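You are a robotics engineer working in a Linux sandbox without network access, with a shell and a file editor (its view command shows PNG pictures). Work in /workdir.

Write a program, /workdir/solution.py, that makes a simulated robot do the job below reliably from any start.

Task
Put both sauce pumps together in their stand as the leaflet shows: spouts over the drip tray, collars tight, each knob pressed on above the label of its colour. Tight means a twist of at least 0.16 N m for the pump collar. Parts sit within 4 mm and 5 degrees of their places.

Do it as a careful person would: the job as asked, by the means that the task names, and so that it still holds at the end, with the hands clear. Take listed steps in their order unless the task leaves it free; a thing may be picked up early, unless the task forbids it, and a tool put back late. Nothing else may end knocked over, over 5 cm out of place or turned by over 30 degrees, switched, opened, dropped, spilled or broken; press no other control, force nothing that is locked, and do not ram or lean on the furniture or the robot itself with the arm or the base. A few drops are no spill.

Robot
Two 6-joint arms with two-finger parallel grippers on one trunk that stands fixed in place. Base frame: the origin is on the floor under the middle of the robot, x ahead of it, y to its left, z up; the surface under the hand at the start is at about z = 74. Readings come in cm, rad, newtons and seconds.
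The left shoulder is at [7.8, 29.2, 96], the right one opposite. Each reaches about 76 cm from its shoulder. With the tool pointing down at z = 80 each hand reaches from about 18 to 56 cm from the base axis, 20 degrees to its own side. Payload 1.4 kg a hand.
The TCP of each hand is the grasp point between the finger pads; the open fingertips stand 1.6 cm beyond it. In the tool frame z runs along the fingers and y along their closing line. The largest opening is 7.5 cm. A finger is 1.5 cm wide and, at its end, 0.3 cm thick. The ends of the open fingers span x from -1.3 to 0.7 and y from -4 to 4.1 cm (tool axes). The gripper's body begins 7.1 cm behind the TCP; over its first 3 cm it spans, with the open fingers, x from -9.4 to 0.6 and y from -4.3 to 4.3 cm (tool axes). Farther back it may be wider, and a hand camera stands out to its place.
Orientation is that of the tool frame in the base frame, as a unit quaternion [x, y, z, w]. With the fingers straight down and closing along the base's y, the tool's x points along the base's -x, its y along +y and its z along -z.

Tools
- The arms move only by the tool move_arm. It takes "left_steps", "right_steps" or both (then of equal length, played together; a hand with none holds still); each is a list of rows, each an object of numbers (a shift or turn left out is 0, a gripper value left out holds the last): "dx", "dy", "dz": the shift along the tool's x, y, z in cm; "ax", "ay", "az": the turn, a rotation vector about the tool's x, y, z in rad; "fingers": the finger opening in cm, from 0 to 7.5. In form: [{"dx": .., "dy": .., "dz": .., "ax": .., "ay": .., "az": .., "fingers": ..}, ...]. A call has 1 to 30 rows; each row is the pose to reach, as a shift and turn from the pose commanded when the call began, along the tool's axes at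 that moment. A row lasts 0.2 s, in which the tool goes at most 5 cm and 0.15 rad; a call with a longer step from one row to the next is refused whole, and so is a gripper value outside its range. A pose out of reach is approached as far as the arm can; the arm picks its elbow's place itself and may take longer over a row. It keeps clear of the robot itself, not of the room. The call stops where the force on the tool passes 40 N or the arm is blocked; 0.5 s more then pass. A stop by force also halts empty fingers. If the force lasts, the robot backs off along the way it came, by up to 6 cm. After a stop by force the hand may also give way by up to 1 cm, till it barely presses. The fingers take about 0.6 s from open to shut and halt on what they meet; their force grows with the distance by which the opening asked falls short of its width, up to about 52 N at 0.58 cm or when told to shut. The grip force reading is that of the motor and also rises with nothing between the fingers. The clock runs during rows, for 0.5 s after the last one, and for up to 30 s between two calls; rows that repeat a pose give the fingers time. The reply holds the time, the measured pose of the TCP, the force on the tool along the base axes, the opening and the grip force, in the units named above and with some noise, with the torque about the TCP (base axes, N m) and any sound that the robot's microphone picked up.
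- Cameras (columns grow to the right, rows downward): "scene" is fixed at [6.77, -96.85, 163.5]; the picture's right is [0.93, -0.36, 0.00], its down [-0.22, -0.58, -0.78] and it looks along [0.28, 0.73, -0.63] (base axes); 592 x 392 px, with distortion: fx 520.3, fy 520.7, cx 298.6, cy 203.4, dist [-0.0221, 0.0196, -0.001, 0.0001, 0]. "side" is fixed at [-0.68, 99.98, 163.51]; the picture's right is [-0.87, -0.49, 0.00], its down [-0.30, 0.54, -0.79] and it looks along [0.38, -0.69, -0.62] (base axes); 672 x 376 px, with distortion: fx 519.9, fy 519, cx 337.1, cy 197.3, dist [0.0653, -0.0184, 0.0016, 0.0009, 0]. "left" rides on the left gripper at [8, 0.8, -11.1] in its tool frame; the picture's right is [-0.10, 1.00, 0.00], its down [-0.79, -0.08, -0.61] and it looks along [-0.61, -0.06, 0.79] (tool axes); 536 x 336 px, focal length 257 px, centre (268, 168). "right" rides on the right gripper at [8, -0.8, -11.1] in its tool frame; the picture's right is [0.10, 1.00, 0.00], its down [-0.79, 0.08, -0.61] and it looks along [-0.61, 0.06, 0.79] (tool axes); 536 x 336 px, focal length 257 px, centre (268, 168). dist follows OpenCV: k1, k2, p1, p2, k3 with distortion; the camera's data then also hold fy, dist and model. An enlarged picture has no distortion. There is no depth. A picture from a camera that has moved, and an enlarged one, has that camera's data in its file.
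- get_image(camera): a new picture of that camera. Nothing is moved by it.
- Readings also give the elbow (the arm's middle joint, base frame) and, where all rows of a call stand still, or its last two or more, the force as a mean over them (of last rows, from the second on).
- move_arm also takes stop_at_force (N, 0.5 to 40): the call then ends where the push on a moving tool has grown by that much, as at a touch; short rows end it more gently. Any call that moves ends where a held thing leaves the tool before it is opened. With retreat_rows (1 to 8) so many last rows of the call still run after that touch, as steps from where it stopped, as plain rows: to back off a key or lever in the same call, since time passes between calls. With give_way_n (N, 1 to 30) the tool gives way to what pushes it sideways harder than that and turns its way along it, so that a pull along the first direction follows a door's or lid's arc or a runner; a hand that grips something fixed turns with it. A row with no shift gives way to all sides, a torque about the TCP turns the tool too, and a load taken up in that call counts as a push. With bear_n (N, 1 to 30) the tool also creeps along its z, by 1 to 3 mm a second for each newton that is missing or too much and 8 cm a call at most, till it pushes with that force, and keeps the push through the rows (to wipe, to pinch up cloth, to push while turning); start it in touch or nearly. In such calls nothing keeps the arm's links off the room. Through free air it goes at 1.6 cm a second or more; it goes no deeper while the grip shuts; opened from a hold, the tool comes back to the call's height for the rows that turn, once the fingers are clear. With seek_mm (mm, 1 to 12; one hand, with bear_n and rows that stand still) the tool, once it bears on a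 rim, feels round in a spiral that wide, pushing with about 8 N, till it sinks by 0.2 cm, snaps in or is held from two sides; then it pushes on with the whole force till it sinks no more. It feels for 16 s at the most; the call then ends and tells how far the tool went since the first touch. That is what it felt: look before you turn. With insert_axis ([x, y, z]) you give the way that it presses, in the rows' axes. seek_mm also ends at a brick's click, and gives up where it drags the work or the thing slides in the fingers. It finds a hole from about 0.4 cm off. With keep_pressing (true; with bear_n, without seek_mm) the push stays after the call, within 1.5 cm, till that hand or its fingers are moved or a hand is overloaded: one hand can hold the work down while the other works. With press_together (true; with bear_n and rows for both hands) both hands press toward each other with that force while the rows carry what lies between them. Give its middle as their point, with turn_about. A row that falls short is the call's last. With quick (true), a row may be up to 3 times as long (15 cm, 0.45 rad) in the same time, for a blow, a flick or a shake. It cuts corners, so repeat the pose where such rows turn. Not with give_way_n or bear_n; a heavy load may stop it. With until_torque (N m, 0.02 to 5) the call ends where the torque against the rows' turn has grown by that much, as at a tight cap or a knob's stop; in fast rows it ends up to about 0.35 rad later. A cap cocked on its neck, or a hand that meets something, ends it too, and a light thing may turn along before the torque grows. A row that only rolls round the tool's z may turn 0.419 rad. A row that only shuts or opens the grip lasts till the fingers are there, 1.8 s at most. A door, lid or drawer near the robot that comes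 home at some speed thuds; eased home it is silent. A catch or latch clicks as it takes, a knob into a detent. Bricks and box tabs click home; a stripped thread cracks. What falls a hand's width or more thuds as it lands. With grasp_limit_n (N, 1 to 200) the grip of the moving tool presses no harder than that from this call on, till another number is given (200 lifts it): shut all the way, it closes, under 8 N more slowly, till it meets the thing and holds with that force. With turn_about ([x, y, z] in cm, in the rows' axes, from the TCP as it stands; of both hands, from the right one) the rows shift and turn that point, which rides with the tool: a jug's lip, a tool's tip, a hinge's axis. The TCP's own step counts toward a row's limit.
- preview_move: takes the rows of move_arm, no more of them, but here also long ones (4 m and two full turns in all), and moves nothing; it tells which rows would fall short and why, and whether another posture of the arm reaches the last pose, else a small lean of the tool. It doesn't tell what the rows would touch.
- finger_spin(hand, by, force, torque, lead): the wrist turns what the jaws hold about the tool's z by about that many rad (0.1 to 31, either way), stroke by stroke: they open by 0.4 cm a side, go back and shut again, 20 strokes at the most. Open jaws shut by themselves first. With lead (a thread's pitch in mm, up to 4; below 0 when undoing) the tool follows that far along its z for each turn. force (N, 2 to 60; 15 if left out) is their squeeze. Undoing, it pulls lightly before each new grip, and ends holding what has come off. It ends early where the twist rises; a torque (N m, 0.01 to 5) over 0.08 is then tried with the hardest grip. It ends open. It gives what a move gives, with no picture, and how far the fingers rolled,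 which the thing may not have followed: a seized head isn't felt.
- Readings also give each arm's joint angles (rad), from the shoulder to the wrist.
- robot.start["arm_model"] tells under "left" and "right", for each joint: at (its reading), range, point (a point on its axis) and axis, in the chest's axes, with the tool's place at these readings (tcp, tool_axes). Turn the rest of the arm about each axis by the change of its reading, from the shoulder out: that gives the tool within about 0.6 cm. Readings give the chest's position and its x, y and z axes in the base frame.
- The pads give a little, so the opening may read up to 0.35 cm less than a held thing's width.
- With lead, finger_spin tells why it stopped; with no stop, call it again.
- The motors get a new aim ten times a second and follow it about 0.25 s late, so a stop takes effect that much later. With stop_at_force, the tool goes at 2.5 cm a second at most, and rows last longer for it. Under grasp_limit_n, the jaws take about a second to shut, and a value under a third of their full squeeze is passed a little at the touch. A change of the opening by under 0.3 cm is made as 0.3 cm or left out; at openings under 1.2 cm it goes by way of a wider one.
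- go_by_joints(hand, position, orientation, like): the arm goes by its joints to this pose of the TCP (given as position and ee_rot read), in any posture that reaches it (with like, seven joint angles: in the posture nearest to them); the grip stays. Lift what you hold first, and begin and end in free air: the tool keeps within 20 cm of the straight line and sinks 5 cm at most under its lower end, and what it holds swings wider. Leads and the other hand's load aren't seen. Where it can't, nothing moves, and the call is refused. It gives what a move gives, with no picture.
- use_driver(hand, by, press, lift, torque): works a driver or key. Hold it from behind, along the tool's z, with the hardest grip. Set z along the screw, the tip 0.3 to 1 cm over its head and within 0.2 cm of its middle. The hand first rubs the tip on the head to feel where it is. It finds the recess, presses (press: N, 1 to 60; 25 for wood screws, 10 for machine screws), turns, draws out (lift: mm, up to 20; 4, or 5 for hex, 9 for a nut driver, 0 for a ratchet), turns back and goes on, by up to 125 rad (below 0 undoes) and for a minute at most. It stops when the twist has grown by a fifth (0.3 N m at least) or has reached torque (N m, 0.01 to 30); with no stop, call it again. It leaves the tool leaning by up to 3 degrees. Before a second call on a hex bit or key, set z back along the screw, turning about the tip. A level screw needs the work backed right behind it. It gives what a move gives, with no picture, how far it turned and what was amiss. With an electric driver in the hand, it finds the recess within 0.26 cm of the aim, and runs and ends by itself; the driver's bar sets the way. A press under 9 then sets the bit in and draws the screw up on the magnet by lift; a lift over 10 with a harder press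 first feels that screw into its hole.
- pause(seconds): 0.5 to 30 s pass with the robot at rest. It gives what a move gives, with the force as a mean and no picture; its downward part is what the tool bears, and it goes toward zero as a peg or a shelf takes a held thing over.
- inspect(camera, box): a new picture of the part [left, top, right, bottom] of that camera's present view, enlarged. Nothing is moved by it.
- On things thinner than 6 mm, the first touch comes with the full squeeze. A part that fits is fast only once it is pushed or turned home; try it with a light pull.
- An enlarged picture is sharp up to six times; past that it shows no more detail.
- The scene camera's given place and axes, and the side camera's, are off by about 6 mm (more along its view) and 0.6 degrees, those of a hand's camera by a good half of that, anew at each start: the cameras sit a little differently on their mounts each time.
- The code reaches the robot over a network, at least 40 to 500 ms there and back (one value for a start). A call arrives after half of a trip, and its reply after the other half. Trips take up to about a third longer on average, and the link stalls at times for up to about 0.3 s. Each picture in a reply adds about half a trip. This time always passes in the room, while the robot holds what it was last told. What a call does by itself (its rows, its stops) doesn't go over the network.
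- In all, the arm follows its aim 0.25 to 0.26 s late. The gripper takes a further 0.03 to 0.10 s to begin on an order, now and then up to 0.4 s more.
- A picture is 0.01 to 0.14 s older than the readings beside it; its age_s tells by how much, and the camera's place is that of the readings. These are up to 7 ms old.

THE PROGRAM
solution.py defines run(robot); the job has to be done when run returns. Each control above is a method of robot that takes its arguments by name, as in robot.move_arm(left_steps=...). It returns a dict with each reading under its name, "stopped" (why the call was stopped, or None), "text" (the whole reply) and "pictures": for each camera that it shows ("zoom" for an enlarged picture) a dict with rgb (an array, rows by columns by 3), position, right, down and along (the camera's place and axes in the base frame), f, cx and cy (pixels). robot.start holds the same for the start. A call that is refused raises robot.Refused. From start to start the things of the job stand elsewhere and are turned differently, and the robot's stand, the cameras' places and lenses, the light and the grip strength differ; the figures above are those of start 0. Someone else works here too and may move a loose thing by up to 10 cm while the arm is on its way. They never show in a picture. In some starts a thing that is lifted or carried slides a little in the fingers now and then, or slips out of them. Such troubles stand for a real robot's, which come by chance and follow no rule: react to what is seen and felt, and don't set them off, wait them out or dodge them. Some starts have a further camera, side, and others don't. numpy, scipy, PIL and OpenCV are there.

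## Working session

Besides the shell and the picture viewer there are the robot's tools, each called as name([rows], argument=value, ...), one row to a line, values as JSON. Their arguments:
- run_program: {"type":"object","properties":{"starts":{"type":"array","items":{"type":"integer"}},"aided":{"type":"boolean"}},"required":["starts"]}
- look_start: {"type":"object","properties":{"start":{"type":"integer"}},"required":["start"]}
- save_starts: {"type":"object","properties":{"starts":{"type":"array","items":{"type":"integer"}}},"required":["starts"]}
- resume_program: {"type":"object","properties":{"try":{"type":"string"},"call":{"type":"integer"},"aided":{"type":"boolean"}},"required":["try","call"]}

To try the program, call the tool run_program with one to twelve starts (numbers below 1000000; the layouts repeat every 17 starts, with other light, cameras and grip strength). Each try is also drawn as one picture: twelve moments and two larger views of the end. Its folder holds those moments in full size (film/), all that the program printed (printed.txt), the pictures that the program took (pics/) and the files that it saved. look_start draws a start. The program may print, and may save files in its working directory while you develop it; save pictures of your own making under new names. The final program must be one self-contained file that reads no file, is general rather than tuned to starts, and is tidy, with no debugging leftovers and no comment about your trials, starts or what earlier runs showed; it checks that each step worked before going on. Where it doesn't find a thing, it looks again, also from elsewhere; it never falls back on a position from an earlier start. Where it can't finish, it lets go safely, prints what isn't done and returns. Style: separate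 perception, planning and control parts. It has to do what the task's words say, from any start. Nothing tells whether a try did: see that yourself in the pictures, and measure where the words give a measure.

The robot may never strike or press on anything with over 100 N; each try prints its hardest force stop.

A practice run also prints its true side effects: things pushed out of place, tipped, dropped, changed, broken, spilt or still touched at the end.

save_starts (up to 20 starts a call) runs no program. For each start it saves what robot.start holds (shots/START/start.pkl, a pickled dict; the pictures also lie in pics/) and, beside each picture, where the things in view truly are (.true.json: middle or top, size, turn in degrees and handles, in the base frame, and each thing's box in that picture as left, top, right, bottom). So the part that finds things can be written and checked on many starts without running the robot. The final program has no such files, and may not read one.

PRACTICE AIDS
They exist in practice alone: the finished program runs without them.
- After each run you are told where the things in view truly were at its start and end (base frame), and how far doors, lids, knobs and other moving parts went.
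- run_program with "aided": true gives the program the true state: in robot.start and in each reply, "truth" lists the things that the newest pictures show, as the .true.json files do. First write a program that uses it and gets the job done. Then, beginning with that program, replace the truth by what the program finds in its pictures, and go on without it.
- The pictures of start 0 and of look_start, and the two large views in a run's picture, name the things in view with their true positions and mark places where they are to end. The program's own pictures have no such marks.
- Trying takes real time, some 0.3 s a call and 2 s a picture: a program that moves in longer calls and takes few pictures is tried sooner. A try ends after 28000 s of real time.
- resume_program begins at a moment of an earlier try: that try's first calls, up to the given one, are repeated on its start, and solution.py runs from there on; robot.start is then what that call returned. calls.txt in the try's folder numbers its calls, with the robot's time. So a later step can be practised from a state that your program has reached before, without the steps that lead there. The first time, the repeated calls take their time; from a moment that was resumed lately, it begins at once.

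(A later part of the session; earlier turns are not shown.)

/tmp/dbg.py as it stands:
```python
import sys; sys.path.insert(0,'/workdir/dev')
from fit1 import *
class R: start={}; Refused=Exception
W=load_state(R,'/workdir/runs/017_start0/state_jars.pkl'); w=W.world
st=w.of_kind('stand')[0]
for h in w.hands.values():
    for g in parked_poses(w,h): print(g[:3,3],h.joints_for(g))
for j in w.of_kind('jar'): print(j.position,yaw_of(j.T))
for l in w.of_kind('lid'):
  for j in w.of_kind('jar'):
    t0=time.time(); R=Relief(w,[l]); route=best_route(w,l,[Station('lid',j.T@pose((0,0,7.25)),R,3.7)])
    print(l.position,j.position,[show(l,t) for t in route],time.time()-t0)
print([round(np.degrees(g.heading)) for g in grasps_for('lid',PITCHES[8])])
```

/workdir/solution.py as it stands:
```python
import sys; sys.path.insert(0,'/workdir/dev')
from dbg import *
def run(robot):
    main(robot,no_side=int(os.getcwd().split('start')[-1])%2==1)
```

```bash
cd /workdir; wc -l src/*.py; for s in 134 136 138 139 141 143; do echo == $s; grep -B4 -A1 TROUBLE runs/048_start$s/log.txt | cut -c1-220 | head -16; done
```

```text
   177 src/a_geometry.py
   202 src/b_shapes.py
   131 src/c_parts.py
   145 src/d_vision.py
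   241 src/e_belief.py
   253 src/f_world.py
   338 src/g_search.py
   570 src/h_planning.py
   181 src/i_control.py
   504 src/j_skills.py
   209 src/k_job.py
  2951 total
== 134
[181]      v80 scsi s0.78 u0.9  lid79/70 knob78/71 knob78/73 coll79/78 coll77/77
[185]      v81 le s0.87 u3.8  lid87
[187]    closed 3.44 [2.1, 0.9]
[188] STOP stopped in row 6 (left hand): the held thing left the tool; the commanded pose is now the measured one
[188] TROUBLE the arm was stopped on its way 
[193]      v82 sc s0.78 u1.3  stan87 jar69 tray76 barr62 barr60
--
[285]      v112 scsi s0.81 u0.9  knob75/87 knob77/77 coll78/78 coll72/72 barr68/67
[290]      v113 ri s0.85 u3.0  lid85
[293]    closed 3.5 [2.7, 2.3, 0.4]
[295] STOP stopped in row 4 (right hand): the held thing left the tool; the commanded pose is now the measured one
[295] TROUBLE the arm was stopped on its way 
[300]      v114 sc s0.84 u1.0  stan94 jar80 tray48 knob79 knob81
== 136
[237]      v104 scsi s0.86 u1.0  knob72/95 coll83/97 coll77/94 rack80 knob90/90
[242]      v105 le s0.70 u3.2  lid70
[246]    closed 3.5 [3.6, 1.1, 1.3, 0.6]
[248] STOP stopped in row 4 (left hand): the held thing left the tool; the commanded pose is now the measured one
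[248] TROUBLE the arm was stopped on its way 
[253]      v106 sc s0.83 u1.2  stan95 tray74 lid88 rack84 jar75
== 138
[262]      v105 scrilesi s0.13 u2.6 REJ lid15/6/19/11
[262]      v106 scrilesi s0.15 u2.0 REJ lid19/6/21/14
[262]      v107 scrilesi s0.18 u2.0 REJ lid17/9/17/27
[262]      truth lid [-0.16 -0.1   0.02] tilt 0 0
[262] TROUBLE the lid is not where it was 
[267]      v108 sc s0.83 u0.6  stan97 jar54 tray82 knob80 coll84
--
[658]    stroke [1.6, 1.0] grip 13 height 1.71 [-0.08 -0.14  0.  ]
[667]    twists [0.3  0.32 0.29 0.33 0.23 0.26] [0.32, 0.26, 0.3, 0.29, 0.22, 0.27]
[673]      v201 scrilesi s0.85 u1.6  coll70/50/73/82 lid76/83/92/90 jar92/87/88/96 stan88/95/99/94
[679] STOP stopped in row 10 (left hand): the held thing left the tool; the commanded pose is now the measured one
[679] TROUBLE the arm was stopped on its way 
[682]    sweep left [ 14.    50.   -41.67]
== 139
[245]    released [0.03 0.08 0.05] [ 0.02 -0.09  0.07]
[245] SAVED lid-1
[245] MOVE barrel [26. 27. 74.] 0 tilt 0 cost 2.8 left p 34 h 60 -9 to [53.  7. 76.] 1 t258
[247] SHORT [('left hand out of reach, approached as far as the arm can', "row 14 (row 14: the arm would meet the robot's body; short by 0.6 cm and 0.122 rad)")]
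[248] TROUBLE the arm was stopped on its way 
[251] MOVE barrel [26. 27. 74.] 0 tilt 0 cost 3.8 left p 46 h -70 -19 to [53.  7. 76.] 1 t263
== 141
[225]      v106 sc s0.87 u0.4  rack93 barr71 plun95 plun91 coll96
[229]      v107 le s0.73 u0.4  barr73
[231]    closed 3.22 [2.0, 0.6]
[233] STOP stopped in row 4 (left hand): the held thing left the tool; the commanded pose is now the measured one
[233] TROUBLE the arm was stopped on its way 
[238]      v108 sc s0.85 u0.5  rack92 barr77 plun95 plun82 tray75
== 143
[279]      v132 sc s0.83 u0.2  knob93 coll84 coll78 plun86 rack65
[283]      v133 le s0.82 u0.8  barr82
[286]    closed 3.25 [3.2, 1.5, 0.5]
[287] STOP stopped in row 6 (left hand): the held thing left the tool; the commanded pose is now the measured one
[287] TROUBLE the arm was stopped on its way 
[292]      v134 sc s0.86 u0.8  stan90 jar97 tray89 lid83 plun96
--
[351]      v161 sc s0.86 u0.4  knob92 coll84 coll82 plun94 rack74
[356]      v162 le s0.70 u0.7  barr70
[359]    closed 3.22 [1.4, 1.0, 0.6]
[360] STOP stopped in row 6 (left hand): the held thing left the tool; the commanded pose is now the measured one
[360] TROUBLE the arm was stopped on its way 
[365]      v163 sc s0.91 u0.7  stan91 tray90 plun92 rack92 jar90
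```

```bash
cd /workdir; cat dev/build.py; python3 dev/build.py; wc -l solution.py; grep -n "build:drop" src/*.py | cut -c1-170; python3 -c "import solution; print('ok')"
```

```text
import glob,re,sys
parts=[]
for p in sorted(glob.glob('/workdir/src/?_*.py')):
    lines=[l for l in open(p).read().split('\n') if not l.endswith('# build:drop')]
    parts.append('\n'.join(lines).strip('\n'))
s='\n\n\n'.join(parts)+'\n'
s=re.sub(r'\n{4,}','\n\n\n',s); s=re.sub(r'\n\n\n(?= )','\n\n',s)
open(sys.argv[1] if len(sys.argv)>1 else '/workdir/solution.py','w').write(s)
compile(s,'solution','exec'); print(s.count('\n'),'lines')
2909 lines
2909 solution.py
src/b_shapes.py:1:from a_geometry import *  # build:drop
src/c_parts.py:1:from b_shapes import *  # build:drop
src/d_vision.py:1:from b_shapes import *  # build:drop
src/e_belief.py:1:from d_vision import *  # build:drop
src/f_world.py:1:from c_parts import *  # build:drop
src/f_world.py:2:from e_belief import *  # build:drop
src/f_world.py:200:        self.note(alignment, good)  # build:drop
src/f_world.py:231:    def note(self, alignment, good):  # build:drop
src/f_world.py:232:        pass  # build:drop
src/f_world.py:238:        self.note(alignment, alignment.score > 0.6)  # build:drop
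src/g_search.py:1:from f_world import *  # build:drop
src/g_search.py:275:        self.verdict(kind, thing, score, rough, fine)  # build:drop
src/g_search.py:321:            self.verdict(stray.kind, thing, score, support, merit)  # build:drop
src/g_search.py:330:    def verdict(self, *what):  # build:drop
src/g_search.py:331:        pass  # build:drop
src/h_planning.py:1:from g_search import *  # build:drop
src/i_control.py:1:from h_planning import *  # build:drop
src/i_control.py:168:            self.trace(k, shift, turn, miss)  # build:drop
src/i_control.py:177:    def trace(self, *what):  # build:drop
src/i_control.py:178:        pass  # build:drop
src/j_skills.py:1:from i_control import *  # build:drop
src/j_skills.py:2:TR = []  # build:drop
src/j_skills.py:35:    def log(self, *what):  # build:drop
src/j_skills.py:36:        pass  # build:drop
src/j_skills.py:155:        self.log("pressed", TR, (inverse(start) @ hand.T)[:3, 3])  # build:drop
src/j_skills.py:157:        self.log("pulled", hand.T[:3, 3] - start[:3, 3], pull.shift)  # build:drop
src/j_skills.py:210:        self.worker.log("closed", hand.opening, TR)  # build:drop
src/j_skills.py:241:        self.worker.log("in hand", (self.thing.value @ self.grasp.tool)[:3, 3], np.degrees(rotvec(self.thing.value @ self.grasp.tool)))  # build:drop
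src/j_skills.py:266:        self.worker.log("lined up", TR, self.off_seat()[:3, 3], 10 * self.thing.doubt(self.socket.support, self.thing.T)[:3])  # build:drop
src/j_skills.py:289:            self.worker.log("down", self.off_seat()[:3, 3], step)  # build:drop
src/j_skills.py:293:                self.worker.log("bear", self.off_seat()[:3, 3])  # build:drop
src/j_skills.py:336:        self.worker.log("released", self.off_seat()[:3, 3], np.degrees(rotvec(self.off_seat())))  # build:drop
src/j_skills.py:381:        self.worker.log("sweep", self.hand.name, np.degrees(sweep[1:]))  # build:drop
src/j_skills.py:434:        self.worker.log("stroke", TR, "grip %.0f height %.2f" % (grip, self.height()), self.collar.position - self.on_axis())  # build:drop
src/j_skills.py:443:            TR.append(round(self.arm.reply[self.hand.name + "_wrist_torque"][2], 2))  # build:drop
src/j_skills.py:444:        self.worker.log("twists", np.array(twists), TR[-len(twists):])  # build:drop
src/j_skills.py:485:        self.worker.log("astray", round(shift, 2), round(math.degrees(turn), 1), self.collar.position - self.on_axis())  # build:drop
src/j_skills.py:498:            self.worker.log("centred", TR)  # build:drop
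src/k_job.py:1:from j_skills import *  # build:drop
src/k_job.py:35:        self.checkpoint("explored")  # build:drop
src/k_job.py:38:    def checkpoint(self, name):  # build:drop
src/k_job.py:39:        pass  # build:drop
src/k_job.py:49:                        self.checkpoint(f"placed{side}")  # build:drop
src/k_job.py:51:                    self.checkpoint(f"{kind}{side}")  # build:drop
src/k_job.py:68:                self.worker.log("TROUBLE", reason, "" if isinstance(trouble, Trouble) else __import__("traceback").format_exc())  # build:drop
src/k_job.py:121:        self.worker.log("MOVE", thing, transfer)  # build:drop
src/k_job.py:187:        self.worker.log("CHECK", side, np.array(screwing.astray()), [(inverse(self.stand.T) @ p.T)[:3, 3] for p in parts])  # build:drop
ok
```

```bash
cd /workdir; cat src/k_job.py
```

```text
from j_skills import *  # build:drop

# ---------------------------------------------------------------- the job


class Stuck(Trouble):
    """Another try would not help."""


SETBACKS = (Trouble, ArithmeticError, ValueError, cv2.error)


class Job:
    """The leaflet's steps, each tried until it is seen to have worked."""

    KINDS = ("jar", "lid", "barrel", "plunger", "collar", "knob")
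    TRIES = 10

    def __init__(self, robot):
        self.world = World(robot)
        self.worker = Worker(self.world)
        self.finder = self.worker.finder
        self.fitted, self.carry, self.failed = {}, None, []
        self.open_steps = ["the drip tray"] + [f"the {kind}s" for kind in self.KINDS]

    @property
    def stand(self):
        return self.world.of_kind("stand")[0]

    def loose(self, *kinds):
        return [thing for thing in self.world.of_kind(*kinds or SUPPORTS) if thing not in self.fitted.values()]

    def do(self):
        self.persist(self.explore)
        self.checkpoint("explored")  # build:drop
        self.steps()

    def checkpoint(self, name):  # build:drop
        pass  # build:drop

    def steps(self):
        self.persist(self.clear_out)
        for kind in ("tray",) + self.KINDS:
            near = 1 if sum(thing.position[1] - self.stand.position[1] for thing in self.loose(kind)) > 0 else -1
            for side in (0,) if kind == "tray" else (-near, near):
                if (kind, side) not in self.fitted:
                    self.persist(self.fit, kind, side)
                    if kind == "collar":
                        self.checkpoint(f"placed{side}")  # build:drop
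                        self.persist(self.tighten, side)
                    self.checkpoint(f"{kind}{side}")  # build:drop
            self.open_steps = [step for step in self.open_steps if kind not in step]
        for side in HANDS.values():
            self.persist(self.check, side)
        self.worker.park_all()

    def persist(self, step, *arguments):
        """Repeat a step until it reports success, putting things right in between."""
        reason, self.failed = "a step did not work", []
        for _ in range(self.TRIES):
            try:
                if step(*arguments):
                    return
            except Stuck:
                raise
            except SETBACKS as trouble:
                reason = str(trouble)
                self.worker.log("TROUBLE", reason, "" if isinstance(trouble, Trouble) else __import__("traceback").format_exc())  # build:drop
                self.recover(trouble)
        raise Trouble(reason)

    def recover(self, trouble):
        """Get the hands empty and clear, and note what has to be found again."""
        carry, self.carry = self.carry, None
        lost = trouble.thing if isinstance(trouble, Lost) else None
        if carry is not None and in_hand(carry.thing):
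            lost = carry.thing
            if carry.holds():
                with contextlib.suppress(*SETBACKS):
                    carry.put_aside()
        if lost is not None:
            self.finder.lose(lost, *[carry.socket.seat()] if carry is not None and lost is carry.thing else [])
        for arm in self.worker.arms.values():
            arm.withdraw()

    def explore(self):
        self.worker.explore()
        if "stand" in self.finder.missing() or not self.finder.labels_read():
            raise Stuck("the stand and its labels were not found")
        return True

    def find_all(self, *kinds):
        """Search for whatever has strayed, and for missing things of these kinds."""
        for _ in range(2):
            self.worker.search(lambda: not self.finder.strays and not set(kinds) & set(self.finder.missing()))
        for stray in self.finder.strays:
            raise Stuck(f"a {stray.kind} has got lost")

    def clear_out(self):
        """Bring out a thing that the pumps would shut in; returns whether no more can be done about those."""
        self.find_all()
        for thing in self.loose("lid", "barrel", "collar", "knob"):
            action = len(self.failed) < 3 and gets_shut_in(self.world, thing) and self.plan(thing)
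            if action:
                action()
                return False
        return True

    def choose(self, kind, side, seat):
        """The loose thing for this side: a knob by its colour, else one that is there already, or lies that way."""
        self.find_all(kind)
        things = self.loose(kind)
        if kind == "knob":
            match = lambda thing, side: thing.colour @ unit(self.finder.labels[side])
            things = [thing for thing in things if match(thing, side) > match(thing, -side)]
        if not things:
            raise Stuck(f"a {kind} was not found")
        return max(things, key=lambda thing: side * thing.position[1] + 200 * (gap(thing.T, seat)[0] < 3))

    def move(self, thing, transfer):
        self.worker.log("MOVE", thing, transfer)  # build:drop
        self.carry = Carry(self.worker, thing, transfer)
        try:
            self.carry.run()
        except Trouble as trouble:
            self.failed += [] if isinstance(trouble, (Lost, Moved)) else [transfer]
            raise

    def plan(self, thing, sockets=None, waiting=()):
        """The next action towards getting the thing into one of the sockets or, with none, out of the way; or None.

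        It is to move what is in the way, or the thing itself, or to draw it nearer, or to move a neighbour that hinders.
        """
        world, others = self.world, [other for other in self.loose() if other is not thing and other not in waiting]
        set_aside = lambda other: self.plan(other, None, [thing, *waiting]) if len(waiting) < 2 else None
        routes = functools.partial(best_route, world, thing, sockets) if sockets else functools.partial(way_aside, world, thing)
        for other in others if sockets else ():
            if stands_under(other, sockets[0]):
                return set_aside(other)
        for transfer in routes(failed=self.failed):
            return functools.partial(self.move, thing, transfer)
        pull = best_pull(world, thing)
        if pull is not None:
            return functools.partial(self.worker.draw_nearer, thing, pull)
        nearness = lambda other: min(gap(other.T, T)[0] for T in [thing.T] + [socket.seat() for socket in sockets or ()])
        near = [other for other in sorted(others, key=nearness)[:4] if nearness(other) < 25]
        helps = lambda without: routes(without) or best_pull(world, thing, without)
        if not near or not helps(near):
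            return None
        return next(filter(None, map(set_aside, [other for other in near if helps([other])] or near)), None)

    def is_home(self, thing, socket):
        if thing.kind == "knob":
            return socket.support in self.worker.snapped and gap(thing.T, socket.seat())[0] < 1
        return socket.holds(thing)

    def fit(self, kind, side):
        """Bring a thing of this kind a step nearer to its place; returns whether it is there."""
        support = self.fitted.get((SUPPORTS[kind], side), self.stand)
        sockets = sockets_for(kind, side, support)
        thing = self.choose(kind, side, sockets[0].seat())
        is_home = lambda: thing in self.world.things and any(self.is_home(thing, socket) for socket in sockets)
        if not is_home():
            action = self.plan(thing, sockets) or self.worker.look_again(self.loose()) or self.plan(thing, sockets)
            if action is None:
                raise Stuck(f"no way was found to bring a {kind} to its place")
            action()
        if is_home():
            thing.hand_to(support, np.zeros(6))
            self.fitted[kind, side] = thing
        return (kind, side) in self.fitted

    def screwing(self, side):
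        axis = lambda: apply(self.stand.T, (NECK_X, side * BAY_Y, 0))
        return Screwing(self.worker, self.fitted["collar", side], self.fitted["lid", side], axis)

    def tighten(self, side):
        self.screwing(side).tighten()
        return True

    def check(self, side):
        """Look at a finished pump, and straighten it if the last push has shifted it."""
        self.worker.park_all()
        parts = [self.fitted[kind, side] for kind in self.KINDS]
        self.worker.review(self.world.views(around(self.stand.T, 9, 3, 17)), parts + [self.stand])
        screwing = self.screwing(side)
        self.worker.log("CHECK", side, np.array(screwing.astray()), [(inverse(self.stand.T) @ p.T)[:3, 3] for p in parts])  # build:drop
        if not screwing.is_straight():
            screwing.approach()
            screwing.straighten()
        return True

    def give_up(self, trouble):
        try:
            self.recover(trouble)
            self.worker.park_all()
        except SETBACKS as further:
            print(f"The hands could not be drawn back: {further}.")
        print(f"Stopped: {trouble}. Not done: {', '.join(self.open_steps) or 'the last check'}.")


def run(robot):
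    job = Job(robot)
    try:
        job.do()
    except SETBACKS as trouble:
        job.give_up(trouble)
    else:
        print("Both pumps are put together.")
```

run_program(starts=[146], aided=false)

```text
start 146: the program ran to its end; ended at 1949 s after 1071 calls; force stops 0; side effects: none; picture: runs/049_start146/film.png
truly, at the start (base frame, cm): sauce jar middle [56.2, 23.2, 78.0], turned 171.0 degrees; pump lid middle [79.3, 39.1, 76.8], turned 80.0 degrees; pump barrel middle [38.5, 20.8, 79.0], turned 112.0 degrees; pump plunger middle [45.5, 36.2, 81.1], turned -90.0 degrees; sauce jar middle [63.3, -11.3, 78.0], turned -179.0 degrees; pump lid middle [69.4, -30.6, 76.8], turned 32.0 degrees; pump barrel middle [38.7, 48.9, 79.0], turned 119.0 degrees; pump plunger middle [45.5, 25.2, 81.1], turned -90.0 degrees; drip tray middle [41.4, 5.2, 74.9], turned -86.0 degrees; pump collar middle [48.6, -9.8, 75.4], turned 59.0 degrees; red pump knob middle [35.7, -9.1, 75.5], turned 157.0 degrees; pump collar middle [46.6, -18.8, 75.4], turned 103.0 degrees; yellow pump knob middle [36.9, -20.0, 75.5], turned -6.0 degrees; pizza box right lid wing middle [40.9, 74.7, 74.1], turned to 0.0 degrees (shut 90.0, open 0.0); herb dip pot middle [54.5, 52.5, 75.1], turned -80.0 degrees; pizza box lid flap middle [51.5, 63.9, 74.1], turned to 0.0 degrees (shut 90.0, open 0.0)
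truly, at the end (base frame, cm): sauce jar middle [61.4, 11.8, 78.4], turned 88.0 degrees; pump lid middle [59.5, 11.8, 84.5], turned -90.0 degrees; pump barrel middle [62.6, 1.2, 80.6], turned 68.0 degrees; pump plunger middle [62.6, 11.8, 82.9], turned -117.0 degrees; sauce jar middle [61.4, 1.2, 78.4], turned -91.0 degrees; pump lid middle [59.5, 1.2, 84.5], turned -90.0 degrees; pump barrel middle [62.6, 11.8, 80.6], turned 80.0 degrees; pump plunger middle [62.5, 1.2, 82.9], turned -95.0 degrees; drip tray middle [52.6, 6.3, 75.3], turned -90.0 degrees; pump collar middle [62.6, 11.8, 84.8], turned 100.0 degrees; red pump knob middle [62.6, 11.8, 89.9], turned -171.0 degrees; pump collar middle [62.6, 1.2, 84.8], turned 115.0 degrees; yellow pump knob middle [62.5, 1.2, 89.9], turned 27.0 degrees; herb dip pot middle [54.5, 52.5, 75.1], turned -80.0 degrees
truly, parts that move: pizza box right lid wing turns from 90 (shut) to 0 (open) degrees: 0 at the start, 0 to 0 on the way, 0 at the end; pizza box lid flap turns from 90 (shut) to 0 (open) degrees: 0 at the start, 0 to 0 on the way, 0 at the end
Both pumps are put together.
```

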